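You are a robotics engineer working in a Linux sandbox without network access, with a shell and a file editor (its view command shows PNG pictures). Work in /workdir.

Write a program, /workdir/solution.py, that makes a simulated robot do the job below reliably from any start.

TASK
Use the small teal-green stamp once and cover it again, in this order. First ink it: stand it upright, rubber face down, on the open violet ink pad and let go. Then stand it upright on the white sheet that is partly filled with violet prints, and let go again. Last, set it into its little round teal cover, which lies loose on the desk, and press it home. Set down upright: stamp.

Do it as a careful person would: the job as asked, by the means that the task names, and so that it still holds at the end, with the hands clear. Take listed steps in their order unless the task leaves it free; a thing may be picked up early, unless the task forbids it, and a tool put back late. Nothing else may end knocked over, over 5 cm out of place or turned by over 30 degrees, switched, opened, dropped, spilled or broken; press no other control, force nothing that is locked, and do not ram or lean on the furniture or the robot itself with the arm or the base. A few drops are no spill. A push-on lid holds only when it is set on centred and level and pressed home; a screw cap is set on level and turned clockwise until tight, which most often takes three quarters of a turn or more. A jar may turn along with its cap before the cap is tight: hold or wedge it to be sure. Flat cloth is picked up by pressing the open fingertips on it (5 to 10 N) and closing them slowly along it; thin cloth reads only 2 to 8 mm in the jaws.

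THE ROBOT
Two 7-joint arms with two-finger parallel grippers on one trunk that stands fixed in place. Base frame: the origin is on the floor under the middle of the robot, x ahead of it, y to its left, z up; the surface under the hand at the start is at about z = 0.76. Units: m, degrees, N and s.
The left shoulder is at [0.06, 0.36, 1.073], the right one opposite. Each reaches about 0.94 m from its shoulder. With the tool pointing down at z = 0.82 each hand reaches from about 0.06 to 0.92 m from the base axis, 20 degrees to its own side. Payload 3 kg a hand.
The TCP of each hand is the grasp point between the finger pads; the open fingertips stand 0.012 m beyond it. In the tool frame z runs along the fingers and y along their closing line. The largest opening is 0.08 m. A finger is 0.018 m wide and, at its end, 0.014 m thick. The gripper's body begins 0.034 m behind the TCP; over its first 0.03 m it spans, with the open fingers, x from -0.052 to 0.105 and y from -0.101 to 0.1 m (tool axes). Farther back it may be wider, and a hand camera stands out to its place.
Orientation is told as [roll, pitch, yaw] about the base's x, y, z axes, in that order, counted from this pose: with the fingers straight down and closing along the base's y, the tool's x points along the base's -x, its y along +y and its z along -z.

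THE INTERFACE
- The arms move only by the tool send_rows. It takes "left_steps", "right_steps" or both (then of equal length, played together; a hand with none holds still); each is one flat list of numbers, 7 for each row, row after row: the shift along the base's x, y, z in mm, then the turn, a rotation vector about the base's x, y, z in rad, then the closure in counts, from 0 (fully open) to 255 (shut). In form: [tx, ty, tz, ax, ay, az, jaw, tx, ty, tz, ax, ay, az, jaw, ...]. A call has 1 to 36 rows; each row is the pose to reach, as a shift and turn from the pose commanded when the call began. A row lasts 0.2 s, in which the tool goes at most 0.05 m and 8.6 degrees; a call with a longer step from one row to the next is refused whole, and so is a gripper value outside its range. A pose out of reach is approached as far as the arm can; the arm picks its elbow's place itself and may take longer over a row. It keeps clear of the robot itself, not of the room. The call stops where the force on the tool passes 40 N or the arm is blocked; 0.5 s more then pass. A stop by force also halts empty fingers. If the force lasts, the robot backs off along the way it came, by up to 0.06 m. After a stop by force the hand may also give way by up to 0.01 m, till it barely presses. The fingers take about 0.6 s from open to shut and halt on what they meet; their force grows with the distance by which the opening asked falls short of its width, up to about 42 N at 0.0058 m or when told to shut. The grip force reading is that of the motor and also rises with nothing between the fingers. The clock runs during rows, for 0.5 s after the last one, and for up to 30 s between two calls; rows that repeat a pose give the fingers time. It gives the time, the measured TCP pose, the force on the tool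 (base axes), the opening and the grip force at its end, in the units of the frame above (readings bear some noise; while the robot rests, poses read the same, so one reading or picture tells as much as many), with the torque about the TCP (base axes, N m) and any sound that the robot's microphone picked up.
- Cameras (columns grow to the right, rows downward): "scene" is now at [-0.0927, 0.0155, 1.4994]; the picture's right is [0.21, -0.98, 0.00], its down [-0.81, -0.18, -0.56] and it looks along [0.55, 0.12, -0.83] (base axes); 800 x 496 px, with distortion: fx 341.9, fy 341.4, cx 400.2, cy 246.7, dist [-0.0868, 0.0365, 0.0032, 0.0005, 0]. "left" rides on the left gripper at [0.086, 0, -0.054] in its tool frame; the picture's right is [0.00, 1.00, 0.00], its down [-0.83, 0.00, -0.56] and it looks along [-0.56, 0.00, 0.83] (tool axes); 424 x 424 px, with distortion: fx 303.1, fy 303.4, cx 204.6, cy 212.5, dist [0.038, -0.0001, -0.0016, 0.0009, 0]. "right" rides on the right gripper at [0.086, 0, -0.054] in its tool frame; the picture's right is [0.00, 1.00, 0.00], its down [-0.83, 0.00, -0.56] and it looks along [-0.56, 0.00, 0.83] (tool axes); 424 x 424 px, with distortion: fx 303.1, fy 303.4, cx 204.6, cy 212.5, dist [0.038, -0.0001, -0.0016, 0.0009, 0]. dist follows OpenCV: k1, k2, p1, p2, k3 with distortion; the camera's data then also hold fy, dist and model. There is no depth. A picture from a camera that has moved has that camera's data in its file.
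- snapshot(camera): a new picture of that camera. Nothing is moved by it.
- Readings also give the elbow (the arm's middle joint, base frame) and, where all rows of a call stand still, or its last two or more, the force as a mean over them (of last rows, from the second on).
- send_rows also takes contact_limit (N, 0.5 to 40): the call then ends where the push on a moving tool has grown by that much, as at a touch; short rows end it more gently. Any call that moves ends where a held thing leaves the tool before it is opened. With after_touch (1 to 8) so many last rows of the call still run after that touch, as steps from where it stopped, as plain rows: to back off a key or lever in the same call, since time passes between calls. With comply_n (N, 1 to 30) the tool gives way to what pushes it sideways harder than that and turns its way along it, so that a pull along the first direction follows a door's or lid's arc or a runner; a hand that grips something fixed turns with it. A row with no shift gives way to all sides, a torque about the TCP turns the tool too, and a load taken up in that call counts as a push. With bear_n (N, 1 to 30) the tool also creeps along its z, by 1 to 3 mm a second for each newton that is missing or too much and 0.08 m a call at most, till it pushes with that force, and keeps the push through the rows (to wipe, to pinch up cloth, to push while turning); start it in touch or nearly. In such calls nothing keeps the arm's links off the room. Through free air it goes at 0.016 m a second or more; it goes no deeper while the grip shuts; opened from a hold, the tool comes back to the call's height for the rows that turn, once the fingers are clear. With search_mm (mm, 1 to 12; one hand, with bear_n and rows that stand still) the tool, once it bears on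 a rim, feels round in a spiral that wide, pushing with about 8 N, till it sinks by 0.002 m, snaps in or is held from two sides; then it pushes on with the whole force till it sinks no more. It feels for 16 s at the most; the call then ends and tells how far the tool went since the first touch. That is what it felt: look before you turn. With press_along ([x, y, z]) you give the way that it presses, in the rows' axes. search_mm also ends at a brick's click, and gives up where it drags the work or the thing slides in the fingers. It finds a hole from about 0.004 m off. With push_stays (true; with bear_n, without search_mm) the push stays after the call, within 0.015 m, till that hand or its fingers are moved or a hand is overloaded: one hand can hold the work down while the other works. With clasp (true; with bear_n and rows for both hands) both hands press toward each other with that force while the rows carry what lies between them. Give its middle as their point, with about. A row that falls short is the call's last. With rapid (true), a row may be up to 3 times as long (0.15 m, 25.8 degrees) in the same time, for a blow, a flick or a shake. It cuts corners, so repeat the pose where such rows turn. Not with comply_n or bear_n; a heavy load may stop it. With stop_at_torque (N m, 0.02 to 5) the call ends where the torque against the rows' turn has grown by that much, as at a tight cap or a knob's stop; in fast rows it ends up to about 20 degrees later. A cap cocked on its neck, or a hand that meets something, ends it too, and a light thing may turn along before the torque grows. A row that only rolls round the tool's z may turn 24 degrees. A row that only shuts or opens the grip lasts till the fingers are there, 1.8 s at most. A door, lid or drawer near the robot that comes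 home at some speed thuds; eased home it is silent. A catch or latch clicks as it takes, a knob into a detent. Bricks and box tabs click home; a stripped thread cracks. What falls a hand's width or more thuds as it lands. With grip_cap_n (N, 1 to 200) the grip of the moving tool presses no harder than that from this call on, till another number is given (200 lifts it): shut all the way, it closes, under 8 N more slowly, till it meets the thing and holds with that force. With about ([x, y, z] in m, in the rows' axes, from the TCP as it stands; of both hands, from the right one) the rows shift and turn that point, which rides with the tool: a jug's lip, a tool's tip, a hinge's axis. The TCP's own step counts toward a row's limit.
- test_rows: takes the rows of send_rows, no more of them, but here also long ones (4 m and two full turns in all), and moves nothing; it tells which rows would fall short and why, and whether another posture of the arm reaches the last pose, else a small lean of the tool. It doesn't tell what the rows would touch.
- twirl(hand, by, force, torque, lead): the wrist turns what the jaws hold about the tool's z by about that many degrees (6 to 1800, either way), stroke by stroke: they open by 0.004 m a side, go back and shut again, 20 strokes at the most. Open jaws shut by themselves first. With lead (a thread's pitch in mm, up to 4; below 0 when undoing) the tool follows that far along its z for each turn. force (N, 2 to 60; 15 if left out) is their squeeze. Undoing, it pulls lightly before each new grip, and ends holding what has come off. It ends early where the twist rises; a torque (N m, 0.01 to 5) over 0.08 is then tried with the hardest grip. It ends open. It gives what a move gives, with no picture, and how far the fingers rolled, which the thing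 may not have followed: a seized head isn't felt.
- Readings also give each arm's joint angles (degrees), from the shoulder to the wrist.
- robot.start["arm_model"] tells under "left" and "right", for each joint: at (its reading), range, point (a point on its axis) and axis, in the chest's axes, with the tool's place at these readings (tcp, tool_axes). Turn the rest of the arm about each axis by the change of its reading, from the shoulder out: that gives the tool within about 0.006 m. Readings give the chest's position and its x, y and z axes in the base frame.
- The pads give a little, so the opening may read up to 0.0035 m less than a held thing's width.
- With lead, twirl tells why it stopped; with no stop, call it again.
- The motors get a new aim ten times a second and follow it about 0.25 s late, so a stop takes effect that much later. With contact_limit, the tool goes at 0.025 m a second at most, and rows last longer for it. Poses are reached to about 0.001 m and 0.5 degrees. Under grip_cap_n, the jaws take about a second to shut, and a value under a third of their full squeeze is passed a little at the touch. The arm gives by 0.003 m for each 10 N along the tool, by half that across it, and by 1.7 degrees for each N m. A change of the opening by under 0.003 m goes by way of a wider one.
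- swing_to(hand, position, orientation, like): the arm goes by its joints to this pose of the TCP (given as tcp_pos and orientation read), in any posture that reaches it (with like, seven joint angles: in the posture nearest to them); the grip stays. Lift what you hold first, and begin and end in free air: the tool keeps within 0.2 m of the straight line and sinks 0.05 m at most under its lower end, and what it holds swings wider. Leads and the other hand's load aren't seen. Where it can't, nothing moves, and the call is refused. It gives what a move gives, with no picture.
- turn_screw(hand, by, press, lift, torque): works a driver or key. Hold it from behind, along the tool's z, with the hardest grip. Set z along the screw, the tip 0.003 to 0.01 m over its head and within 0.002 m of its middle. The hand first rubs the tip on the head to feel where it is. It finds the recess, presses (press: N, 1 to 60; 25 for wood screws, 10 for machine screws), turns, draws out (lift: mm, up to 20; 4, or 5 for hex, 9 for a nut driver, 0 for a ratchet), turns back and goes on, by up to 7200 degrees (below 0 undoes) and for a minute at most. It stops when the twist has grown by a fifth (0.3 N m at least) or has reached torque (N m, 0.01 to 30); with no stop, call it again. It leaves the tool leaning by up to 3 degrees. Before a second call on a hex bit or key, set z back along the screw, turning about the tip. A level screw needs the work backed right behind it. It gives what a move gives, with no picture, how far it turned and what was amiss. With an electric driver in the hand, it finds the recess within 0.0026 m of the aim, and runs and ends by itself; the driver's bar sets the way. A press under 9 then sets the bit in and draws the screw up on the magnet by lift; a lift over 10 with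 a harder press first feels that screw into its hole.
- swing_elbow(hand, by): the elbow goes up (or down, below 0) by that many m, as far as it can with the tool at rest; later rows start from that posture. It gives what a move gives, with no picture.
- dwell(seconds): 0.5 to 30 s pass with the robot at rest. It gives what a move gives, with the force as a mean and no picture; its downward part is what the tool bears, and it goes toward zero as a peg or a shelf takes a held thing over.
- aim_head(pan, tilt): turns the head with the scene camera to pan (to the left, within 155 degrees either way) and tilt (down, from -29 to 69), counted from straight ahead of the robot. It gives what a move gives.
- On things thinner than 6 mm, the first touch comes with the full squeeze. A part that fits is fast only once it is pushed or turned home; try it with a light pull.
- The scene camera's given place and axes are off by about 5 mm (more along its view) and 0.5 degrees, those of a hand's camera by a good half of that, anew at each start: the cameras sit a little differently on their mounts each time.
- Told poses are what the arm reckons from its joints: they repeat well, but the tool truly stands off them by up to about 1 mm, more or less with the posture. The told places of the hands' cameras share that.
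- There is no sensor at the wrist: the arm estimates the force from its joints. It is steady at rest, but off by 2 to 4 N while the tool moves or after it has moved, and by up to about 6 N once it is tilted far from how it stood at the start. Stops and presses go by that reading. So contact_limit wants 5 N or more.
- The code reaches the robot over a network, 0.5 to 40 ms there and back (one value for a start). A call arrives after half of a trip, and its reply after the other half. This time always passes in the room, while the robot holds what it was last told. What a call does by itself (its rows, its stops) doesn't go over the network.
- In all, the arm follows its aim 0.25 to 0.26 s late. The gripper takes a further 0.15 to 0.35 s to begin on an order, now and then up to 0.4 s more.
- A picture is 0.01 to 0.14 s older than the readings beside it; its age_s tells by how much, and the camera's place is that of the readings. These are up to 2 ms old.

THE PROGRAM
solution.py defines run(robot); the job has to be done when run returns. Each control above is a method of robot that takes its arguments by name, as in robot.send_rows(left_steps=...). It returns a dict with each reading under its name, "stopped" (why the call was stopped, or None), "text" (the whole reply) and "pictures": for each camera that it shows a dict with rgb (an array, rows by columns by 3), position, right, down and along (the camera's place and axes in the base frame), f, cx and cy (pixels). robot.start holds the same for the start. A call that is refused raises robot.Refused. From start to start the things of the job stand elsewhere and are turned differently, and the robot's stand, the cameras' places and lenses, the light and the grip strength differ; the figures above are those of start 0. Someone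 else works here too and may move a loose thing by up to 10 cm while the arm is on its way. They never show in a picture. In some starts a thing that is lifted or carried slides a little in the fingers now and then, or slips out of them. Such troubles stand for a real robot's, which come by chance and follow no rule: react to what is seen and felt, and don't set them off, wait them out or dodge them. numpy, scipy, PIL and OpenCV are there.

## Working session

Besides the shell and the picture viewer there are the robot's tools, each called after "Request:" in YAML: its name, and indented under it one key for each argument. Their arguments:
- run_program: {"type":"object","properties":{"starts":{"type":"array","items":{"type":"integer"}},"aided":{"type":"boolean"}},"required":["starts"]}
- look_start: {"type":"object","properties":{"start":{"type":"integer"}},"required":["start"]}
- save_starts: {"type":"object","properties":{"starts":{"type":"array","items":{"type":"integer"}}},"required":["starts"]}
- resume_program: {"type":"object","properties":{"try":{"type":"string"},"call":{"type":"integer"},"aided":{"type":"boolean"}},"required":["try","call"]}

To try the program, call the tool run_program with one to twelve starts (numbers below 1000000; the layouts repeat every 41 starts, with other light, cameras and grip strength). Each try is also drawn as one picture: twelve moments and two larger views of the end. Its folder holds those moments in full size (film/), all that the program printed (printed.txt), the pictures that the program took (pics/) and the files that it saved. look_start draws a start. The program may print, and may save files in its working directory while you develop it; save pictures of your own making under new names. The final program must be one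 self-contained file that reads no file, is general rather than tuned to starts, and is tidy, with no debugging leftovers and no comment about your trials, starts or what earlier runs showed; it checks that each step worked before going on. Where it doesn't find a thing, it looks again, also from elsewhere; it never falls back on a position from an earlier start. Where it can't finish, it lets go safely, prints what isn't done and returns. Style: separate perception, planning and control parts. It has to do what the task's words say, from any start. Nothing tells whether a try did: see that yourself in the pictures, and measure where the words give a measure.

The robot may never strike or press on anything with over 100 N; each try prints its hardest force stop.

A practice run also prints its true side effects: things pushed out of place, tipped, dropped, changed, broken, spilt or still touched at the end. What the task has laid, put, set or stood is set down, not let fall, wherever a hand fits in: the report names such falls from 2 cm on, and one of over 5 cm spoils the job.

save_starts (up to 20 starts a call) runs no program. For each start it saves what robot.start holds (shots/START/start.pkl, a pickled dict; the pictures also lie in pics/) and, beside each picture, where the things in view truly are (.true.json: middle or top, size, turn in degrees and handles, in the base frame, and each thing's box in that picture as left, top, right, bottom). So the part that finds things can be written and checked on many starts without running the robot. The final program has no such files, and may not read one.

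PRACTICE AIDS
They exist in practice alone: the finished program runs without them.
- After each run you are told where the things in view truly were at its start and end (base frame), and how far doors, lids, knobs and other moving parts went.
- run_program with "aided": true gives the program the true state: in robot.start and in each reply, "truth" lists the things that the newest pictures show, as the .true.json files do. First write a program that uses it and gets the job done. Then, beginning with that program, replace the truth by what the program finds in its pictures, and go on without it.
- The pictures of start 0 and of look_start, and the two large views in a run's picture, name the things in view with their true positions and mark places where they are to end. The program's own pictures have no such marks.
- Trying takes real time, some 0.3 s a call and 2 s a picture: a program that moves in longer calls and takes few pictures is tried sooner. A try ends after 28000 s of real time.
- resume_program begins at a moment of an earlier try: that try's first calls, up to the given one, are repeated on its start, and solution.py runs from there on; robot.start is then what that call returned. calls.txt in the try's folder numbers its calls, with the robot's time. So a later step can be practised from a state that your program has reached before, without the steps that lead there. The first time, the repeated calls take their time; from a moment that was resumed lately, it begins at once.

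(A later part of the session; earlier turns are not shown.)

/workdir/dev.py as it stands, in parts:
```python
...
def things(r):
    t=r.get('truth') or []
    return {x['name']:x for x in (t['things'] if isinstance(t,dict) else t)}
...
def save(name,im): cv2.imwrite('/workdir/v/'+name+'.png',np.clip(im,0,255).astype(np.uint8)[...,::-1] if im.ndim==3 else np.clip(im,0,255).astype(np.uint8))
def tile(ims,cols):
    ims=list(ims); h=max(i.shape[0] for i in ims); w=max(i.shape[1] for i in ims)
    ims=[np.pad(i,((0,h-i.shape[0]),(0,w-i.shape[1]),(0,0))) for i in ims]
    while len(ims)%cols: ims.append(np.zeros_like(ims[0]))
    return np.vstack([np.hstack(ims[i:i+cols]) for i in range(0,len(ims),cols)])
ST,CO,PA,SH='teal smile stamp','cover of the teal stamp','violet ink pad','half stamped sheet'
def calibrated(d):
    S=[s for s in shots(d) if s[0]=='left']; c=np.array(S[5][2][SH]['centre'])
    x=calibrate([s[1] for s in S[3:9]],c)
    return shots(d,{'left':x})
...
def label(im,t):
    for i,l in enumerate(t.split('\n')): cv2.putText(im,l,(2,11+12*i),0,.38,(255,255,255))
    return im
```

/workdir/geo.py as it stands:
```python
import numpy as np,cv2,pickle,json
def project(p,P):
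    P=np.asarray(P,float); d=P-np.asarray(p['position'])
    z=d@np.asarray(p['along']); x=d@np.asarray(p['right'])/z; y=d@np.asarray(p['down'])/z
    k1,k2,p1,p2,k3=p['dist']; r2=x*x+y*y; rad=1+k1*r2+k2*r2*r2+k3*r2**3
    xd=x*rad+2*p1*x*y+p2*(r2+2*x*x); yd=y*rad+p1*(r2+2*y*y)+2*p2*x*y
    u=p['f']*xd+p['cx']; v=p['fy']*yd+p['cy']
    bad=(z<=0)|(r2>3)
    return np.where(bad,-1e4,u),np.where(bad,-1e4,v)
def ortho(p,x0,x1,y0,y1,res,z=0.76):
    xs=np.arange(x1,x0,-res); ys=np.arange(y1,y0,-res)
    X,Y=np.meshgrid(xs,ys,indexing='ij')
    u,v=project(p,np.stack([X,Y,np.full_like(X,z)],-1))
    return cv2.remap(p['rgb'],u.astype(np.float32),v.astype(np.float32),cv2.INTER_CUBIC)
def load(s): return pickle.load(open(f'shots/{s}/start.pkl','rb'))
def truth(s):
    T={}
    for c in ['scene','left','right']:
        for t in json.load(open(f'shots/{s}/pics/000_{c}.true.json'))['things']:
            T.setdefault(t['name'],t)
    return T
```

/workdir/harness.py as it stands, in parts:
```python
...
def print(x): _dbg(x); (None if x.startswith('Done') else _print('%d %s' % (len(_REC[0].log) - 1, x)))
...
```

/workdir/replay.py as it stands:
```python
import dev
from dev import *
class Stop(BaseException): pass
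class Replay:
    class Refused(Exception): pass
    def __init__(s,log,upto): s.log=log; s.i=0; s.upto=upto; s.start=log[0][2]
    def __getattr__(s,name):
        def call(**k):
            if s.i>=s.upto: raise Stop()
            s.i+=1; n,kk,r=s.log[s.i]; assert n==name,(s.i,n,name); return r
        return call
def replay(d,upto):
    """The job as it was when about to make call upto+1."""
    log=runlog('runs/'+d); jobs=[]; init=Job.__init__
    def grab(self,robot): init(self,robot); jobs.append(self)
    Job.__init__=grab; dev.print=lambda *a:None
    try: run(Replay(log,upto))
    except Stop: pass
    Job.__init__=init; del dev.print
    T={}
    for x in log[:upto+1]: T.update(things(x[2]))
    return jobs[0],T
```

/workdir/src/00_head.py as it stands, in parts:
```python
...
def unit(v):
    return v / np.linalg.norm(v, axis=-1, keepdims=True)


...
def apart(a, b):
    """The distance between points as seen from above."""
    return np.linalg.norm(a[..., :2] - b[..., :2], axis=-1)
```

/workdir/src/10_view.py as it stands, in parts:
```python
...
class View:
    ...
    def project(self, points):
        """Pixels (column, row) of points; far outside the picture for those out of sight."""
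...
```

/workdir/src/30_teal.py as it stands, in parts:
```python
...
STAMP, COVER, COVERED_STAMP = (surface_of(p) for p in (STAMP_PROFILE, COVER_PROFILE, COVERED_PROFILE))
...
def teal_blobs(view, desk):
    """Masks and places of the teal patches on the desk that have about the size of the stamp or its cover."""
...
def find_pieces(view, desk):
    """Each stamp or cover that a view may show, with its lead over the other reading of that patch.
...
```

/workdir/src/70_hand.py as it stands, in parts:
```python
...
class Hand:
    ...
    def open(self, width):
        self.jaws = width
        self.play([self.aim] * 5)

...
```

```bash
cd /workdir && sed -n 16,36p runs/046_start60/debug.txt | cut -c1-170; python3 - <<'EOF'
import pickle
from dev import *
log=pickle.load(open('runs/046_start60/log.pkl','rb'))
for i in range(50,79):
    n,k,r=log[i]; T=things(r)
    if n!='snapshot': print(i,r['time'],{a:b for a,b in k.items() if 'steps' not in a},r['left_tcp_pos'],r['left_opening'],r['left_ft_force'],'sheet',T.get(SH,{}).get('centre'),'stamp',T.get(ST,{}).get('centre'),T.get(ST,{}).get('tilt'))
EOF
```

```text
   38 plan_carry left pitch 0>0 yaw -15>-15 z 0.821 cost 14
   40 find stamp True [605.4 301.4 772. ] tilt 0 sup 1.00 err [ 0.4  0.4 -0.4] true tilt 0
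   43 find stamp True [604.9 301.3 772. ] tilt 0 sup 0.80 err [-0.1  0.3 -0.4] true tilt 0
   48 look_holding foot [ 0.4  0.4 29.8] axis [-0.6 -0.8] sup 0.94 open 19.2 z 31.0 tilt 0.7 err [ 0.8  1.3 -0.3] true tilt 0
   48 find sheet True [596.4 -90.4 760. ]
   51 look_holding foot [ 0.5  0.5 29.7] axis [-0.7 -1. ] sup 0.96 open 18.7 z 5.4 tilt 1.0 err [0.3 0.8 0. ] true tilt 0
   53 dab True z 30.5 F [-1.0, 0.4, 9.4]
   56 find stamp True [ 585.2 -101.4  760. ] tilt 0 sup 0.93 err [ 0.2  0.6 -0.4] true tilt 1
Trying to stamp the sheet: the stamp is not seen standing on the printed sheet.
   59 find lost False
   61 find lost True [ 585.5 -102.   760. ] tilt 0 level 0 err [ 0.5  0.  -0.4] true tilt 1
   61 plan_carry left pitch 0>0 yaw 15>15 z 0.821 cost 4
   63 find stamp True [ 585.2 -101.6  760. ] tilt 0 sup 0.89 err [ 0.2  0.4 -0.4] true tilt 1
   66 find stamp True [ 584.7 -101.5  760. ] tilt 0 sup 0.94 err [-0.3  0.5 -0.4] true tilt 1
   70 look_holding foot [-1.1  0.5 30.4] axis [ 0.6 -1.1] sup 0.93 open 19.0 z 30.1 tilt 1.4 err [ 0.7  0.3 -0.3] true tilt 1
   70 find sheet True [596.4 -90.4 760. ]
   73 look_holding foot [-1.1  0.4 30.4] axis [ 0.6 -1.2] sup 0.88 open 18.5 z 5.6 tilt 1.4 err [ 0.6  1.  -0.7] true tilt 1
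   75 dab True z 30.3 F [-1.4, -0.5, 10.9]
   78 find stamp True [596.1 -91.5 760. ] tilt 0 sup 0.98 err [ 1.1  0.5 -0.4] true tilt 0
Done: stamp the sheet.
   78 plan_carry left pitch -18>-18 yaw 15>15 z 0.821 cost 34
50 98.7 {'grip_cap_n': 25.0} [0.5965, -0.0903, 0.7951] 0.0187 [-1.1, -0.3, 0.2] sheet [0.673, -0.091, 0.76] stamp [0.596, -0.091, 0.785] 0
52 100.3 {} [0.5976, -0.0916, 0.7895] 0.0187 [-1.0, 0.4, 9.4] sheet [0.674, -0.09, 0.761] stamp [0.597, -0.092, 0.78] 0
53 101.0 {} [0.5966, -0.0904, 0.7905] 0.0187 [-0.4, 0.1, -1.1] sheet [0.675, -0.089, 0.761] stamp [0.596, -0.091, 0.781] 0
54 103.0 {} [0.5966, -0.0904, 0.7905] 0.0497 [0.2, -0.2, -0.2] sheet [0.663, -0.098, 0.76] stamp [0.585, -0.102, 0.78] 1
55 105.1 {} [0.5966, -0.0903, 0.8454] 0.0497 [-0.6, -0.4, -0.8] sheet [0.663, -0.098, 0.76] stamp [0.585, -0.102, 0.78] 1
57 107.0 {} [0.5966, -0.0902, 0.86] 0.0497 [1.2, -0.7, 1.2] sheet [0.663, -0.098, 0.76] stamp [0.585, -0.102, 0.78] 1
58 109.2 {} [0.5781, -0.0955, 0.8934] 0.0497 [-1.9, -0.2, 0.3] sheet [0.663, -0.098, 0.76] stamp [0.585, -0.102, 0.78] 1
60 112.2 {} [0.5345, -0.1189, 0.923] 0.0497 [-0.4, -0.9, 1.1] sheet [0.663, -0.098, 0.76] stamp [0.585, -0.102, 0.78] 1
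62 115.3 {} [0.585, -0.1021, 0.8455] 0.0497 [-0.6, -0.4, -0.1] sheet [0.663, -0.098, 0.76] stamp [0.585, -0.102, 0.78] 1
64 116.9 {} [0.5855, -0.1009, 0.8292] 0.0497 [-0.5, -2.0, 0.6] sheet [0.663, -0.098, 0.76] stamp [0.585, -0.102, 0.78] 1
65 120.9 {'contact_limit': 10.0} [0.5855, -0.1015, 0.7904] 0.0497 [-0.9, -0.9, -0.4] sheet [0.663, -0.098, 0.76] stamp [0.585, -0.102, 0.78] 1
67 122.5 {'contact_limit': 10.0} [0.5842, -0.102, 0.7903] 0.0497 [0.7, -2.2, 0.6] sheet [0.663, -0.098, 0.76] stamp [0.585, -0.102, 0.78] 1
68 126.9 {'grip_cap_n': 10.0} [0.5842, -0.102, 0.7904] 0.019 [0.5, -1.5, 0.2] sheet [0.635, -0.104, 0.76] stamp [0.585, -0.102, 0.78] 1
69 129.6 {} [0.6028, -0.089, 0.8205] 0.019 [-0.6, -0.4, 0.7] sheet [0.633, -0.105, 0.76] stamp [0.603, -0.089, 0.81] 1
71 133.2 {'contact_limit': 10.0} [0.5948, -0.0913, 0.7961] 0.019 [-0.1, 0.3, 0.6] sheet [0.633, -0.105, 0.76] stamp [0.595, -0.092, 0.786] 1
72 134.6 {'grip_cap_n': 25.0} [0.5948, -0.0913, 0.796] 0.0185 [-0.1, 0.2, 0.5] sheet [0.633, -0.105, 0.76] stamp [0.595, -0.092, 0.786] 1
74 136.3 {} [0.5958, -0.0919, 0.79] 0.0185 [-1.4, -0.5, 10.9] sheet [0.632, -0.105, 0.76] stamp [0.596, -0.092, 0.78] 0
75 137.0 {} [0.5951, -0.0915, 0.7903] 0.0185 [0.4, -0.6, 0.8] sheet [0.631, -0.104, 0.76] stamp [0.595, -0.092, 0.78] 0
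76 139.0 {} [0.5951, -0.0915, 0.7904] 0.0494 [1.2, -1.0, 0.6] sheet [0.631, -0.104, 0.76] stamp [0.595, -0.092, 0.78] 0
77 141.1 {} [0.5952, -0.091, 0.8456] 0.0494 [0.9, -0.1, 0.2] sheet [0.631, -0.104, 0.76] stamp [0.595, -0.092, 0.78] 0
```

```bash
cd /workdir && cat creep2.py | head -30; cat > t75.py <<'EOF'
import pickle,glob,sys,numpy as np
from dev import things,SH,ST
rows=[]
for d in sorted(glob.glob('runs/0[34]*_start*')):
    if int(d[5:8])<36: continue
    try: log=pickle.load(open(d+'/log.pkl','rb'))
    except Exception: continue
    last=None; ev=[]; first=None; prev=None
    for i,(n,k,r) in enumerate(log):
        if n=='snapshot': continue
        t=things(r).get(SH)
        if t:
            c=np.array(t['centre'][:2]); first=c if first is None else first
            if last is not None and np.linalg.norm(c-last)>0.004:
                kind='grip' if 'grip_cap_n' in k else 'feel' if 'contact_limit' in k else 'open' if prev and r['left_opening']-prev['left_opening']>0.01 else 'rows%d'%(len(k.get('left_steps',[]))//7)
                ev.append('%d:%s %.0f'%(i,kind,1000*np.linalg.norm(c-last)))
            last=c
        prev=r
    if first is not None: rows.append((1000*np.linalg.norm(last-first),d[5:],ev))
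rows.sort(reverse=True)
print(len(rows),np.percentile([r[0] for r in rows],[50,75,90,95,100]))
for r in rows[:25]: print('%.0f'%r[0],r[1],r[2])
EOF
python3 t75.py
```

```text
import sys,pickle,numpy as np,glob,re,os
from dev import *
for d in sorted(sum([glob.glob('runs/'+a+'*') for a in sys.argv[1:]],[])):
    log=pickle.load(open(d+'/log.pkl','rb')); txt=open(d+'/debug.txt').read()
    for m in re.finditer(r'(\d+) dab (\w+) z (\S+) F (.*)',txt):
        i=int(m[1]); T=things(log[i][2])
        if ST not in T or 'half stamped sheet' not in T: continue
        def pose(j,step=-1):
            while 'half stamped sheet' not in things(log[j][2]): j+=step
            c=np.array(things(log[j][2])['half stamped sheet']['own_corners']); return c.mean(0),bearing(c[3]-c[0]+c[2]-c[1])
        if apart(pose(i)[0],np.array(T[ST]['centre']))>0.11 or float(m[3])>35: continue
        p=[pose(i+k) for k in (-2,-1,0,1,3)]
        lh=re.findall(r'look_holding.*tilt (\S+) err.*true tilt (\d+)',txt[:m.start()])[-1]
        r=log[i-1][2]; h='left' if 'left_steps' in log[i][1] else 'right'
        print(d[5:].ljust(12),'turn',[round(q[1]-p[0][1],1) for q in p[1:]],'shift %.0f'%(1000*apart(p[-1][0],p[0][0])),'tilt',lh,'F',m[4],'z',m[3],'op',r[h+'_opening'],'dt',[round(log[i+k][2].get('time',0)-log[i+k-1][2].get('time',log[i-3][2].get('time',0)),1) for k in (0,1)])
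75 [ 2.236  4.736 11.168 14.288 43.966]
44 046_start60 ['54:open 15', '68:grip 29']
23 041_start128 ['59:rows3 12', '60:rows1 11']
20 036_start91 ['52:rows3 11', '53:rows1 9']
17 043_start143 ['52:rows3 11', '53:rows1 7']
13 036_start92 ['54:rows1 9', '55:open 4']
12 048_start151 ['52:rows3 6', '70:rows20 7']
12 041_start131 ['53:rows3 4', '80:rows20 9']
11 036_start86 ['54:open 9']
11 048_start158 ['65:rows20 11']
8 042_start131 ['53:rows3 4', '110:grip 4']
8 036_start84 ['53:rows3 7']
8 036_start90 ['53:rows3 7']
7 036_start83 ['52:rows3 7']
7 048_start155 ['54:rows1 5']
6 036_start87 ['52:rows3 6']
6 043_start136 ['52:rows3 6']
6 040_start115 ['64:rows1 6']
5 045_start207 []
5 036_start68 ['53:rows3 4']
4 046_start44 ['108:rows1 4']
4 041_start125 []
4 036_start89 ['52:rows3 6']
4 040_start116 ['59:rows3 5']
4 048_start152 ['52:rows3 6']
4 046_start85 []
```

Request:
run_program:
  starts: [160,161,162,163,164,165,166,167,168,169,170,171]
  aided: true

```text
start 160: the program ran to its end; ended at 236 s after 125 calls; force stops 0; side effects: none; picture: runs/050_start160/film.png
truly, at the start (base frame, m): teal smile stamp middle [0.545, 0.292, 0.78], turned 157.0 degrees; violet ink pad middle [0.788, 0.078, 0.766], turned -73.0 degrees; half stamped sheet middle [0.673, -0.141, 0.76], its own corners [[0.513, -0.055, 0.76], [0.539, -0.264, 0.76], [0.834, -0.227, 0.76], [0.808, -0.019, 0.761]], 100% lying open; cover of the teal stamp middle [0.599, 0.205, 0.763], turned -51.0 degrees; pink wink stamp middle [0.688, -0.015, 0.782], turned -50.0 degrees; cover of the pink stamp middle [0.688, -0.015, 0.763], turned -50.0 degrees; cream heart stamp middle [0.721, -0.009, 0.782], turned -100.0 degrees; cover of the cream stamp middle [0.721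, -0.009, 0.763], turned -100.0 degrees; lid of the violet ink pad middle [0.75, 0.25, 0.766], turned -90.0 degrees
truly, at the end (base frame, m): teal smile stamp middle [0.599, 0.205, 0.782], turned 157.0 degrees; violet ink pad middle [0.789, 0.078, 0.766], turned -73.0 degrees; half stamped sheet middle [0.673, -0.141, 0.76], its own corners [[0.513, -0.055, 0.76], [0.539, -0.264, 0.76], [0.834, -0.227, 0.76], [0.808, -0.019, 0.761]], 100% lying open; cover of the teal stamp middle [0.599, 0.205, 0.763], turned -51.0 degrees; lid of the red ink pad middle [0.59, -0.68, 0.77], turned -86.0 degrees; red ink pad middle [0.59, -0.678, 0.766], turned -86.0 degrees
31 Trying to ink the stamp: the stamp is not where it was.
66 Trying to stamp the sheet: the left arm was stopped in row 20 (left hand): the held thing left the tool; the commanded pose is now the measured one.
125 calls, pictures 40, cpu 23

start 161: the program ran to its end; ended at 154 s after 83 calls; force stops 0; side effects: none; picture: runs/050_start161/film.png
truly, at the start (base frame, m): teal smile stamp middle [0.588, 0.221, 0.78], turned 78.0 degrees; violet ink pad middle [0.567, 0.091, 0.766], turned 152.0 degrees; half stamped sheet middle [0.673, -0.091, 0.76], its own corners [[0.513, -0.005, 0.76], [0.539, -0.214, 0.76], [0.834, -0.177, 0.76], [0.808, 0.031, 0.761]], 100% lying open; cover of the teal stamp middle [0.713, 0.136, 0.763], turned -97.0 degrees; lid of the violet ink pad middle [0.75, 0.3, 0.766], turned -90.0 degrees; pink wink stamp middle [0.688, 0.035, 0.782], turned -50.0 degrees; cover of the pink stamp middle [0.688, 0.035, 0.763], turned -50.0 degrees; cream heart stamp middle [0.721, 0.041, 0.782], turned -100.0 degrees; cover of the cream stamp middle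 [0.721, 0.041, 0.763], turned -100.0 degrees
truly, at the end (base frame, m): teal smile stamp middle [0.712, 0.135, 0.782], turned 63.0 degrees; violet ink pad middle [0.568, 0.091, 0.766], turned 152.0 degrees; half stamped sheet middle [0.688, -0.096, 0.76], its own corners [[0.525, -0.016, 0.76], [0.558, -0.223, 0.76], [0.851, -0.177, 0.76], [0.819, 0.03, 0.761]], 100% lying open; cover of the teal stamp middle [0.712, 0.135, 0.763], turned -97.0 degrees; lid of the red ink pad middle [0.59, -0.63, 0.77], turned -86.0 degrees; red ink pad middle [0.59, -0.628, 0.766], turned -86.0 degrees; lid of the green ink pad middle [0.585, -0.75, 0.77], turned -93.0 degrees
83 calls, pictures 26, cpu 20

start 162: the program ran to its end; ended at 161 s after 88 calls; force stops 0; side effects: none; picture: runs/050_start162/film.png
truly, at the start (base frame, m): teal smile stamp middle [0.578, 0.215, 0.78], turned -72.0 degrees; violet ink pad middle [0.64, 0.124, 0.766], turned 68.0 degrees; half stamped sheet middle [0.673, -0.141, 0.76], its own corners [[0.513, -0.055, 0.76], [0.539, -0.264, 0.76], [0.834, -0.227, 0.76], [0.808, -0.019, 0.761]], 100% lying open; cover of the teal stamp middle [0.754, 0.182, 0.763], turned 124.0 degrees; pink wink stamp middle [0.688, -0.015, 0.782], turned -50.0 degrees; cream heart stamp middle [0.721, -0.009, 0.782], turned -100.0 degrees; cover of the pink stamp middle [0.688, -0.015, 0.763], turned -50.0 degrees; cover of the cream stamp middle [0.721, -0.009, 0.763], turned -100.0 degrees; lid of the violet ink pad middle [0.75, 0.25, 0.766], turned -90.0 degrees
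truly, at the end (base frame, m): teal smile stamp middle [0.754, 0.181, 0.782], turned -44.0 degrees; violet ink pad middle [0.641, 0.123, 0.766], turned 68.0 degrees; half stamped sheet middle [0.678, -0.142, 0.76], its own corners [[0.519, -0.055, 0.76], [0.543, -0.263, 0.76], [0.838, -0.229, 0.76], [0.814, -0.021, 0.761]], 100% lying open; cover of the teal stamp middle [0.754, 0.181, 0.763], turned 124.0 degrees; lid of the red ink pad middle [0.59, -0.68, 0.77], turned -86.0 degrees; red ink pad middle [0.59, -0.678, 0.766], turned -86.0 degrees
88 calls, pictures 29, cpu 19

start 163: the program ran to its end; ended at 161 s after 88 calls; force stops 0; side effects: none; picture: runs/050_start163/film.png
truly, at the start (base frame, m): teal smile stamp middle [0.513, 0.136, 0.78], turned 44.0 degrees; violet ink pad middle [0.548, 0.033, 0.766], turned -64.0 degrees; half stamped sheet middle [0.623, -0.141, 0.76], its own corners [[0.463, -0.055, 0.76], [0.489, -0.264, 0.76], [0.784, -0.227, 0.76], [0.758, -0.019, 0.761]], 100% lying open; cover of the teal stamp middle [0.659, 0.164, 0.763], turned -136.0 degrees; lid of the violet ink pad middle [0.7, 0.25, 0.766], turned -90.0 degrees; pink wink stamp middle [0.638, -0.015, 0.782], turned -50.0 degrees; cover of the pink stamp middle [0.638, -0.015, 0.763], turned -50.0 degrees; cream heart stamp middle [0.671, -0.009, 0.782], turned -100.0 degrees; cover of the cream stamp middle [0.671, -0.009, 0.763], turned -100.0 degrees
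truly, at the end (base frame, m): teal smile stamp middle [0.659, 0.164, 0.782], turned 50.0 degrees; violet ink pad middle [0.548, 0.033, 0.766], turned -64.0 degrees; half stamped sheet middle [0.621, -0.141, 0.76], its own corners [[0.459, -0.06, 0.76], [0.49, -0.267, 0.76], [0.784, -0.223, 0.76], [0.753, -0.015, 0.761]], 100% lying open; cover of the teal stamp middle [0.659, 0.164, 0.763], turned -136.0 degrees; lid of the red ink pad middle [0.54, -0.68, 0.77], turned -86.0 degrees; red ink pad middle [0.54, -0.678, 0.766], turned -86.0 degrees; lid of the violet ink pad middle [0.7, 0.25, 0.766], turned -90.0 degrees
23 Trying to ink the stamp: the stamp is not where it was.
88 calls, pictures 29, cpu 20

start 164: the program ran to its end; ended at 146 s after 78 calls; force stops 0; side effects: none; picture: runs/050_start164/film.png
truly, at the start (base frame, m): teal smile stamp middle [0.795, 0.075, 0.78], turned -137.0 degrees; violet ink pad middle [0.493, 0.129, 0.766], turned -41.0 degrees; half stamped sheet middle [0.623, -0.191, 0.76], its own corners [[0.463, -0.105, 0.76], [0.489, -0.314, 0.76], [0.784, -0.277, 0.76], [0.758, -0.069, 0.761]], 100% lying open; cover of the teal stamp middle [0.561, 0.018, 0.763], turned 39.0 degrees; pink wink stamp middle [0.638, -0.065, 0.782], turned -50.0 degrees; lid of the violet ink pad middle [0.7, 0.2, 0.766], turned -90.0 degrees; cream heart stamp middle [0.671, -0.059, 0.782], turned -100.0 degrees; cover of the pink stamp middle [0.638, -0.065, 0.763], turned -50.0 degrees; cover of the cream stamp middle [0.671, -0.059, 0.763], turned -100.0 degrees
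truly, at the end (base frame, m): teal smile stamp middle [0.561, 0.018, 0.782], turned -150.0 degrees; violet ink pad middle [0.493, 0.128, 0.766], turned -41.0 degrees; half stamped sheet middle [0.622, -0.184, 0.76], its own corners [[0.465, -0.093, 0.76], [0.483, -0.302, 0.76], [0.779, -0.276, 0.76], [0.761, -0.067, 0.761]], 100% lying open; cover of the teal stamp middle [0.561, 0.018, 0.763], turned 39.0 degrees; lid of the red ink pad middle [0.54, -0.73, 0.77], turned -86.0 degrees; red ink pad middle [0.54, -0.728, 0.766], turned -86.0 degrees; lid of the violet ink pad middle [0.7, 0.2, 0.766], turned -90.0 degrees
78 calls, pictures 24, cpu 19

start 165: the program ran to its end; ended at 148 s after 77 calls; force stops 0; side effects: none; picture: runs/050_start165/film.png
truly, at the start (base frame, m): teal smile stamp middle [0.63, 0.169, 0.78], turned 133.0 degrees; violet ink pad middle [0.599, 0.003, 0.766], turned -92.0 degrees; half stamped sheet middle [0.673, -0.191, 0.76], its own corners [[0.513, -0.105, 0.76], [0.539, -0.314, 0.76], [0.834, -0.277, 0.76], [0.808, -0.069, 0.761]], 100% lying open; cover of the teal stamp middle [0.685, 0.094, 0.763], turned 5.0 degrees; lid of the violet ink pad middle [0.75, 0.2, 0.766], turned -90.0 degrees; pink wink stamp middle [0.688, -0.065, 0.782], turned -50.0 degrees; cover of the pink stamp middle [0.688, -0.065, 0.763], turned -50.0 degrees; cream heart stamp middle [0.721, -0.059, 0.782], turned -100.0 degrees; cover of the cream stamp middle [0.721, -0.059, 0.763], turned -100.0 degrees
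truly, at the end (base frame, m): teal smile stamp middle [0.685, 0.094, 0.782], turned 84.0 degrees; violet ink pad middle [0.599, 0.003, 0.766], turned -92.0 degrees; half stamped sheet middle [0.674, -0.19, 0.76], its own corners [[0.514, -0.103, 0.76], [0.54, -0.312, 0.76], [0.834, -0.276, 0.76], [0.809, -0.068, 0.761]], 100% lying open; cover of the teal stamp middle [0.685, 0.094, 0.763], turned 5.0 degrees; lid of the red ink pad middle [0.59, -0.73, 0.77], turned -86.0 degrees; red ink pad middle [0.59, -0.728, 0.766], turned -86.0 degrees
77 calls, pictures 24, cpu 21

start 166: the program ran to its end; ended at 311 s after 152 calls; force stops 0; side effects: none; picture: runs/050_start166/film.png
truly, at the start (base frame, m): teal smile stamp middle [0.522, 0.295, 0.78], turned 97.0 degrees; violet ink pad middle [0.486, 0.12, 0.766], turned 89.0 degrees; half stamped sheet middle [0.623, -0.091, 0.76], its own corners [[0.463, -0.005, 0.76], [0.489, -0.214, 0.76], [0.784, -0.177, 0.76], [0.758, 0.031, 0.761]], 100% lying open; cover of the teal stamp middle [0.819, 0.358, 0.763], turned 111.0 degrees; lid of the violet ink pad middle [0.7, 0.3, 0.766], turned -90.0 degrees; pink wink stamp middle [0.638, 0.035, 0.782], turned -50.0 degrees; cover of the pink stamp middle [0.638, 0.035, 0.763], turned -50.0 degrees; cream heart stamp middle [0.671, 0.041, 0.782], turned -100.0 degrees; cover of the cream stamp middle [0.671, 0.041, 0.763], turned -100.0 degrees
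truly, at the end (base frame, m): teal smile stamp middle [0.819, 0.358, 0.782], turned 47.0 degrees; violet ink pad middle [0.486, 0.12, 0.766], turned 89.0 degrees; half stamped sheet middle [0.623, -0.091, 0.76], its own corners [[0.463, -0.005, 0.76], [0.489, -0.214, 0.76], [0.784, -0.177, 0.76], [0.758, 0.031, 0.761]], 100% lying open; cover of the teal stamp middle [0.819, 0.358, 0.763], turned 111.0 degrees; lid of the red ink pad middle [0.54, -0.63, 0.77], turned -86.0 degrees; red ink pad middle [0.54, -0.628, 0.766], turned -86.0 degrees; lid of the green ink pad middle [0.535, -0.75, 0.77], turned -93.0 degrees; pink wink stamp middle [0.638, 0.035, 0.782], turned -50.0 degrees; green ink pad middle [0.535, -0.748, 0.766], turned -93.0 degrees; lid of the violet ink pad middle [0.7, 0.3, 0.766], turned -90.0 degrees; cream heart stamp middle [0.671, 0.041, 0.782], turned -100.0 degrees
66 Trying to cover the stamp: the left arm was stopped in row 12 (left hand): the held thing left the tool; the commanded pose is now the measured one.
90 Trying to cover the stamp: the stamp does not stand yet.
117 Trying to cover the stamp: the left arm was stopped in row 17 (left hand): the held thing left the tool; the commanded pose is now the measured one.
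152 calls, pictures 44, cpu 29

start 167: the program ran to its end; ended at 343 s after 166 calls; force stops 0; side effects: none; picture: runs/050_start167/film.png
truly, at the start (base frame, m): teal smile stamp middle [0.217, 0.698, 0.78], turned 28.0 degrees; violet ink pad middle [0.551, 0.643, 0.766], turned -59.0 degrees; half stamped sheet middle [0.576, 0.377, 0.76], its own corners [[0.402, 0.324, 0.76], [0.567, 0.195, 0.76], [0.75, 0.429, 0.76], [0.584, 0.558, 0.761]], 100% lying open; cover of the teal stamp middle [0.695, 0.637, 0.763], turned -75.0 degrees; lid of the violet ink pad middle [0.353, 0.707, 0.766], turned -45.0 degrees
truly, at the end (base frame, m): teal smile stamp middle [0.694, 0.637, 0.782], turned 154.0 degrees; violet ink pad middle [0.552, 0.643, 0.766], turned -59.0 degrees; half stamped sheet middle [0.575, 0.377, 0.76], its own corners [[0.4, 0.327, 0.76], [0.565, 0.196, 0.76], [0.75, 0.428, 0.76], [0.585, 0.559, 0.761]], 100% lying open; cover of the teal stamp middle [0.694, 0.637, 0.763], turned -75.0 degrees; pink wink stamp middle [0.497, 0.476, 0.782], turned -5.0 degrees
47 Trying to stamp the sheet: the left arm was stopped in row 9 (left hand): the held thing left the tool; the commanded pose is now the measured one.
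84 Trying to cover the stamp: the left arm was stopped in row 20 (left hand): the held thing left the tool; the commanded pose is now the measured one.
104 Trying to cover the stamp: the left arm was stopped in row 15 (left hand): the held thing left the tool; the commanded pose is now the measured one.
121 Trying to cover the stamp: the left arm was stopped in row 12 (left hand): the held thing left the tool; the commanded pose is now the measured one.
166 calls, pictures 47, cpu 28

start 168: the program ran to its end; ended at 160 s after 82 calls; force stops 0; side effects: none; picture: runs/050_start168/film.png
truly, at the start (base frame, m): teal smile stamp middle [0.681, 0.254, 0.78], turned -94.0 degrees; violet ink pad middle [0.797, 0.134, 0.766], turned -143.0 degrees; half stamped sheet middle [0.723, -0.141, 0.76], its own corners [[0.563, -0.055, 0.76], [0.589, -0.264, 0.76], [0.884, -0.227, 0.76], [0.858, -0.019, 0.761]], 100% lying open; cover of the teal stamp middle [0.902, 0.107, 0.763], turned 124.0 degrees; lid of the violet ink pad middle [0.8, 0.25, 0.766], turned -90.0 degrees; pink wink stamp middle [0.738, -0.015, 0.782], turned -50.0 degrees; cover of the pink stamp middle [0.738, -0.015, 0.763], turned -50.0 degrees; cream heart stamp middle [0.771, -0.009, 0.782], turned -100.0 degrees; cover of the cream stamp middle [0.771, -0.009, 0.763], turned -100.0 degrees
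truly, at the end (base frame, m): teal smile stamp middle [0.903, 0.107, 0.782], turned -124.0 degrees; violet ink pad middle [0.798, 0.134, 0.766], turned -143.0 degrees; half stamped sheet middle [0.723, -0.141, 0.76], its own corners [[0.563, -0.055, 0.76], [0.589, -0.264, 0.76], [0.884, -0.227, 0.76], [0.858, -0.019, 0.761]], 100% lying open; cover of the teal stamp middle [0.903, 0.107, 0.763], turned 125.0 degrees; lid of the red ink pad middle [0.64, -0.68, 0.77], turned -86.0 degrees; red ink pad middle [0.64, -0.678, 0.766], turned -86.0 degrees
82 calls, pictures 25, cpu 19

start 169: the program ran to its end; ended at 234 s after 120 calls; force stops 0; side effects: none; picture: runs/050_start169/film.png
truly, at the start (base frame, m): teal smile stamp middle [0.641, 0.257, 0.78], turned -95.0 degrees; violet ink pad middle [0.618, 0.132, 0.766], turned -75.0 degrees; half stamped sheet middle [0.723, -0.091, 0.76], its own corners [[0.563, -0.005, 0.76], [0.589, -0.214, 0.76], [0.884, -0.177, 0.76], [0.858, 0.031, 0.761]], 100% lying open; cover of the teal stamp middle [0.92, 0.322, 0.763], turned -83.0 degrees; pink wink stamp middle [0.738, 0.035, 0.782], turned -50.0 degrees; cover of the pink stamp middle [0.738, 0.035, 0.763], turned -50.0 degrees; cream heart stamp middle [0.771, 0.041, 0.782], turned -100.0 degrees; cover of the cream stamp middle [0.771, 0.041, 0.763], turned -100.0 degrees
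truly, at the end (base frame, m): teal smile stamp middle [0.921, 0.321, 0.782], turned -10.0 degrees; violet ink pad middle [0.619, 0.132, 0.766], turned -75.0 degrees; half stamped sheet middle [0.723, -0.092, 0.76], its own corners [[0.563, -0.005, 0.76], [0.587, -0.214, 0.76], [0.882, -0.179, 0.76], [0.858, 0.03, 0.761]], 100% lying open; cover of the teal stamp middle [0.921, 0.321, 0.763], turned -83.0 degrees; lid of the red ink pad middle [0.64, -0.63, 0.77], turned -86.0 degrees; red ink pad middle [0.64, -0.628, 0.766], turned -86.0 degrees
29 Trying to ink the stamp: the left arm was stopped in row 11 (left hand): the held thing left the tool; the commanded pose is now the measured one.
120 calls, pictures 36, cpu 24

start 170: the program ran to its end; ended at 156 s after 84 calls; force stops 0; side effects: none; picture: runs/050_start170/film.png
truly, at the start (base frame, m): teal smile stamp middle [0.611, 0.116, 0.78], turned -67.0 degrees; violet ink pad middle [0.527, 0.05, 0.766], turned -29.0 degrees; half stamped sheet middle [0.623, -0.141, 0.76], its own corners [[0.463, -0.055, 0.76], [0.489, -0.264, 0.76], [0.784, -0.227, 0.76], [0.758, -0.019, 0.761]], 100% lying open; cover of the teal stamp middle [0.584, 0.265, 0.763], turned 173.0 degrees; pink wink stamp middle [0.638, -0.015, 0.782], turned -50.0 degrees; cream heart stamp middle [0.671, -0.009, 0.782], turned -100.0 degrees; cover of the pink stamp middle [0.638, -0.015, 0.763], turned -50.0 degrees; lid of the violet ink pad middle [0.7, 0.25, 0.766], turned -90.0 degrees; cover of the cream stamp middle [0.671, -0.009, 0.763], turned -100.0 degrees
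truly, at the end (base frame, m): teal smile stamp middle [0.584, 0.265, 0.782], turned -71.0 degrees; violet ink pad middle [0.527, 0.05, 0.766], turned -29.0 degrees; half stamped sheet middle [0.616, -0.135, 0.76], its own corners [[0.46, -0.04, 0.76], [0.474, -0.249, 0.76], [0.771, -0.229, 0.76], [0.757, -0.02, 0.761]], 100% lying open; cover of the teal stamp middle [0.584, 0.265, 0.763], turned 173.0 degrees; lid of the red ink pad middle [0.54, -0.68, 0.77], turned -86.0 degrees; red ink pad middle [0.54, -0.678, 0.766], turned -86.0 degrees; lid of the violet ink pad middle [0.7, 0.25, 0.766], turned -90.0 degrees
23 Trying to ink the stamp: the stamp is not where it was.
84 calls, pictures 27, cpu 20

start 171: the program ran to its end; ended at 179 s after 105 calls; force stops 0; side effects: none; picture: runs/050_start171/film.png
truly, at the start (base frame, m): teal smile stamp middle [0.516, 0.324, 0.78], turned -50.0 degrees; violet ink pad middle [0.486, 0.199, 0.766], turned -113.0 degrees; half stamped sheet middle [0.623, -0.141, 0.76], its own corners [[0.463, -0.055, 0.76], [0.489, -0.264, 0.76], [0.784, -0.227, 0.76], [0.758, -0.019, 0.761]], 100% lying open; cover of the teal stamp middle [0.767, 0.014, 0.763], turned 80.0 degrees; lid of the violet ink pad middle [0.7, 0.25, 0.766], turned -90.0 degrees; pink wink stamp middle [0.638, -0.015, 0.782], turned -50.0 degrees; cream heart stamp middle [0.671, -0.009, 0.782], turned -100.0 degrees; cover of the pink stamp middle [0.638, -0.015, 0.763], turned -50.0 degrees; cover of the cream stamp middle [0.671, -0.009, 0.763], turned -100.0 degrees
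truly, at the end (base frame, m): teal smile stamp middle [0.766, 0.015, 0.782], turned -81.0 degrees; violet ink pad middle [0.486, 0.199, 0.766], turned -113.0 degrees; half stamped sheet middle [0.626, -0.141, 0.76], its own corners [[0.465, -0.055, 0.76], [0.492, -0.264, 0.76], [0.786, -0.227, 0.76], [0.76, -0.018, 0.761]], 100% lying open; cover of the teal stamp middle [0.766, 0.015, 0.763], turned 80.0 degrees; lid of the red ink pad middle [0.54, -0.68, 0.77], turned -86.0 degrees; red ink pad middle [0.54, -0.678, 0.766], turned -86.0 degrees; lid of the violet ink pad middle [0.7, 0.25, 0.766], turned -90.0 degrees
105 calls, pictures 38, cpu 20
```

```bash
cd /workdir && cat > chk.py <<'EOF'
import pickle,glob,sys,numpy as np
from dev import *
for d in sorted(sum([glob.glob('runs/'+a+'*') for a in sys.argv[1:]],[])):
    log=pickle.load(open(d+'/log.pkl','rb')); T={}; T0={}; seq=[]; prev=None
    for i,(n,k,r) in enumerate(log):
        T.update(things(r))
        for a,b in things(r).items(): T0.setdefault(a,b)
        if n=='snapshot': continue
        for h in ('left','right'):
            if prev and r[h+'_opening']-prev[h+'_opening']>0.01 and 0.01<prev[h+'_opening']<0.028 and ST in things(r):
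                s=np.array(T[ST]['centre']); p=T[PA]; c=np.array(T[SH]['own_corners']); u=unit(c[3]-c[0]); v=unit(c[1]-c[0]); o=s-c.mean(0)
                ds=min(0.1485-abs(o@u),0.105-abs(o@v)); dp=apart(s,np.array(p['centre'])); dc=apart(s,np.array(T[CO]['centre']))
                w='PAD(%.0f)'%(1000*dp) if dp<0.03 else 'COVER(%.0f)'%(1000*dc) if dc<0.01 else 'SHEET(%.0f)'%(1000*ds) if ds>0 else 'desk'
                seq.append('%s z%.0f t%s'%(w,1000*(s[2]-.78),T[ST].get('tilt')))
        prev=r
    mv={a:round(1000*apart(np.array(T[a]['centre']),np.array(T0[a]['centre']))) for a in T if a!=ST}
    print(d[5:].ljust(13),' > '.join(seq),{a:b for a,b in mv.items() if b>8})
EOF
python3 chk.py 048 050; grep -v "look_holding\|dab" runs/050_start171/debug.txt | head -30 | cut -c1-130
```

```text
048_start148  PAD(2) z12 t0 > SHEET(68) z0 t0 > COVER(0) z2 t0 {}
048_start149  PAD(2) z12 t0 > SHEET(74) z0 t0 > COVER(0) z2 t0 {}
048_start150  PAD(2) z12 t0 > SHEET(73) z0 t0 > COVER(0) z2 t0 {}
048_start151  PAD(3) z12 t0 > SHEET(66) z0 t1 > COVER(0) z2 t0 {'half stamped sheet': 12}
048_start152  PAD(2) z12 t0 > SHEET(66) z0 t0 > COVER(0) z2 t0 {}
048_start153  PAD(1) z12 t0 > SHEET(73) z0 t0 > COVER(0) z2 t0 {}
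048_start154  PAD(2) z12 t0 > SHEET(54) z0 t0 > COVER(0) z2 t0 {}
048_start155  PAD(0) z12 t0 > SHEET(74) z0 t0 > COVER(0) z2 t0 {}
048_start156  PAD(1) z12 t0 > SHEET(71) z0 t0 > COVER(0) z2 t0 {}
048_start157  PAD(1) z12 t0 > SHEET(71) z0 t0 > COVER(0) z2 t0 {}
048_start158  PAD(2) z12 t0 > SHEET(74) z0 t2 > COVER(0) z2 t0 {'half stamped sheet': 11}
048_start159  PAD(3) z12 t0 > SHEET(70) z0 t0 > COVER(0) z2 t0 {}
050_start160  PAD(0) z12 t0 > desk z0 t0 > SHEET(77) z0 t0 > COVER(0) z2 t0 {}
050_start161  PAD(1) z12 t0 > SHEET(57) z0 t0 > COVER(0) z2 t0 {'half stamped sheet': 16}
050_start162  PAD(1) z12 t0 > SHEET(65) z0 t0 > COVER(0) z2 t0 {}
050_start163  PAD(1) z12 t0 > SHEET(74) z0 t0 > COVER(0) z2 t0 {}
050_start164  PAD(1) z12 t0 > SHEET(66) z0 t0 > COVER(0) z2 t0 {}
050_start165  PAD(1) z12 t0 > SHEET(54) z0 t0 > COVER(0) z2 t0 {}
050_start166  PAD(2) z12 t0 > SHEET(70) z0 t0 > desk z-9 t101 > desk z0 t0 > COVER(0) z2 t0 {}
050_start167  PAD(2) z12 t0 > SHEET(46) z0 t0 > desk z0 t0 > COVER(0) z2 t0 {}
050_start168  PAD(2) z12 t0 > SHEET(76) z0 t0 > COVER(0) z2 t0 {}
050_start169  desk z0 t0 > PAD(2) z12 t0 > SHEET(74) z0 t0 > COVER(0) z2 t0 {}
050_start170  PAD(1) z12 t0 > SHEET(76) z0 t3 > COVER(0) z2 t0 {'half stamped sheet': 9}
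050_start171  PAD(2) z12 t0 > SHEET(66) z0 t0 > COVER(0) z2 t0 {}
   13 find sheet True [ 541.3 -139.6  760. ]
   21 calibrate [-0.4  0.2  4.  -3.6  4.6 -6.9]
   21 find pad True [486.3 199.4 772. ]
   21 find cover True [766.6  13.9 762. ] sup 1.00 err [-0.4 -0.1 -0.1] true tilt 0
   21 find stamp False
   23 find lost False
   25 find lost False
   27 find lost False
   29 find lost False
   31 find lost False
   33 find lost False
   35 find lost False
   37 find lost False
   39 find lost False
   41 find lost False
   43 find lost False
   45 find lost True [515.3 323.3 760. ] tilt 0 level 0 err [-0.7 -0.7 -0.4] true tilt 0
   47 find lost False
   49 find lost True [516.6 324.8 760. ] tilt 0 level 0 err [ 0.6  0.8 -0.4] true tilt 0
Done: look over the desk.
   49 plan_carry left pitch 0>0 yaw 75>75 z 0.821 cost 13
   51 find stamp True [516.  323.5 760. ] tilt 0 sup 0.99 err [ 0.  -0.5 -0.4] true tilt 0
   54 find stamp True [515.9 323.5 760. ] tilt 0 sup 1.00 err [-0.1 -0.5 -0.4] true tilt 0
   58 find pad True [484.3 199.4 772. ]
   66 find stamp True [484.  199.8 772. ] tilt 0 sup 1.00 err [ 0.  -0.2 -0.4] true tilt 0
Done: ink the stamp.
   66 plan_carry left pitch 0>0 yaw 75>45 z 0.821 cost 17
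   68 find stamp True [484.  199.7 772. ] tilt 0 sup 1.00 err [ 0.  -0.3 -0.4] true tilt 0
   71 find stamp True [484.2 200.7 772. ] tilt 0 sup 1.00 err [ 0.2  0.7 -0.4] true tilt 0
   76 find sheet True [ 541.3 -139.6  760. ]
```

```bash
cd /workdir && cat > t76.py <<'EOF'
from replay import *
S=calibrated('runs/050_start171'); job,T=replay('050_start171',22); print(job.desk)
ims=[]
for c,v,T,r,f in S[:5]+S[9:24]:
    p=v.project(np.array(T[ST]['centre'])); im=v.rgb.copy(); im[~v.clear]*=[1,.6,.6]
    if 0<p[0]<424 and 0<p[1]<424:
        cv2.circle(im,(int(p[0]),int(p[1])),30,(255,0,0),1); 
        print(os.path.basename(f),p,[(pc.shape is STAMP,round(l,2),round(pc.support,2),pc.foot) for pc,l in find_pieces(v,job.desk)],[pl for b,pl in teal_blobs(v,job.desk)])
        ims.append(label(cv2.resize(im,(318,318)),os.path.basename(f)))
save('a',tile(ims,4))
EOF
python3 t76.py
```

```text
Desk(turn=0.25, near=np.float64(0.44427502523422996), far=np.float64(0.9965942598267328), wall=np.float64(0.44143014758057514))
006_left.png [230.223  32.847] [(False, np.float64(-0.05), np.float64(0.89), array([0.516, 0.323, 0.76 ])), (True, np.float64(0.05), np.float64(0.95), array([0.516, 0.323, 0.76 ])), (False, np.float64(0.53), np.float64(0.87), array([0.768, 0.014, 0.76 ]))] [array([0.516, 0.323, 0.77 ]), array([0.764, 0.019, 0.77 ])]
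009_left.png [294.158   2.975] [(False, np.float64(-0.01), np.float64(0.86), array([0.514, 0.325, 0.76 ])), (True, 0.0, np.float64(0.87), array([0.516, 0.323, 0.76 ])), (False, np.float64(0.35), np.float64(0.94), array([0.768, 0.014, 0.76 ])), (True, np.float64(-0.35), np.float64(0.67), array([0.766, 0.016, 0.76 ]))] [array([0.518, 0.322, 0.77 ]), array([0.766, 0.017, 0.77 ])]
029_left.png [167.887 124.297] [(False, np.float64(-0.17), np.float64(0.84), array([0.516, 0.323, 0.76 ])), (True, np.float64(0.17), np.float64(1.0), array([0.516, 0.324, 0.76 ])), (False, 0.0, np.float64(0.85), array([0.77 , 0.013, 0.76 ])), (True, np.float64(-0.18), np.float64(0.67), array([0.766, 0.017, 0.76 ]))] [array([0.516, 0.324, 0.77 ]), array([0.763, 0.022, 0.77 ])]
052_left.png [310.67   99.877] [(False, np.float64(-0.41), np.float64(0.69), array([0.515, 0.324, 0.76 ])), (True, np.float64(0.41), np.float64(1.0), array([0.516, 0.323, 0.76 ])), (False, 0.0, np.float64(0.86), array([0.769, 0.014, 0.76 ])), (True, np.float64(-0.0), np.float64(0.86), array([0.766, 0.017, 0.76 ]))] [array([0.515, 0.324, 0.77 ]), array([0.764, 0.019, 0.77 ])]
055_left.png [381.174 103.311] [(True, np.float64(0.63), np.float64(0.99), array([0.515, 0.323, 0.76 ])), (False, np.float64(0.53), np.float64(1.0), array([0.768, 0.014, 0.76 ]))] [array([0.515, 0.326, 0.77 ]), array([0.764, 0.016, 0.77 ])]
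057_left.png [203.983 230.327] [(True, np.float64(0.7), np.float64(1.0), array([0.516, 0.324, 0.76 ]))] [array([0.52 , 0.328, 0.77 ])]
060_left.png [204.085 225.413] [(True, np.float64(0.7), np.float64(1.0), array([0.515, 0.323, 0.76 ]))] [array([0.518, 0.327, 0.77 ])]
062_left.png [205.808 219.391] [(True, np.float64(0.69), np.float64(0.99), array([0.516, 0.324, 0.76 ]))] [array([0.517, 0.329, 0.77 ])]
```

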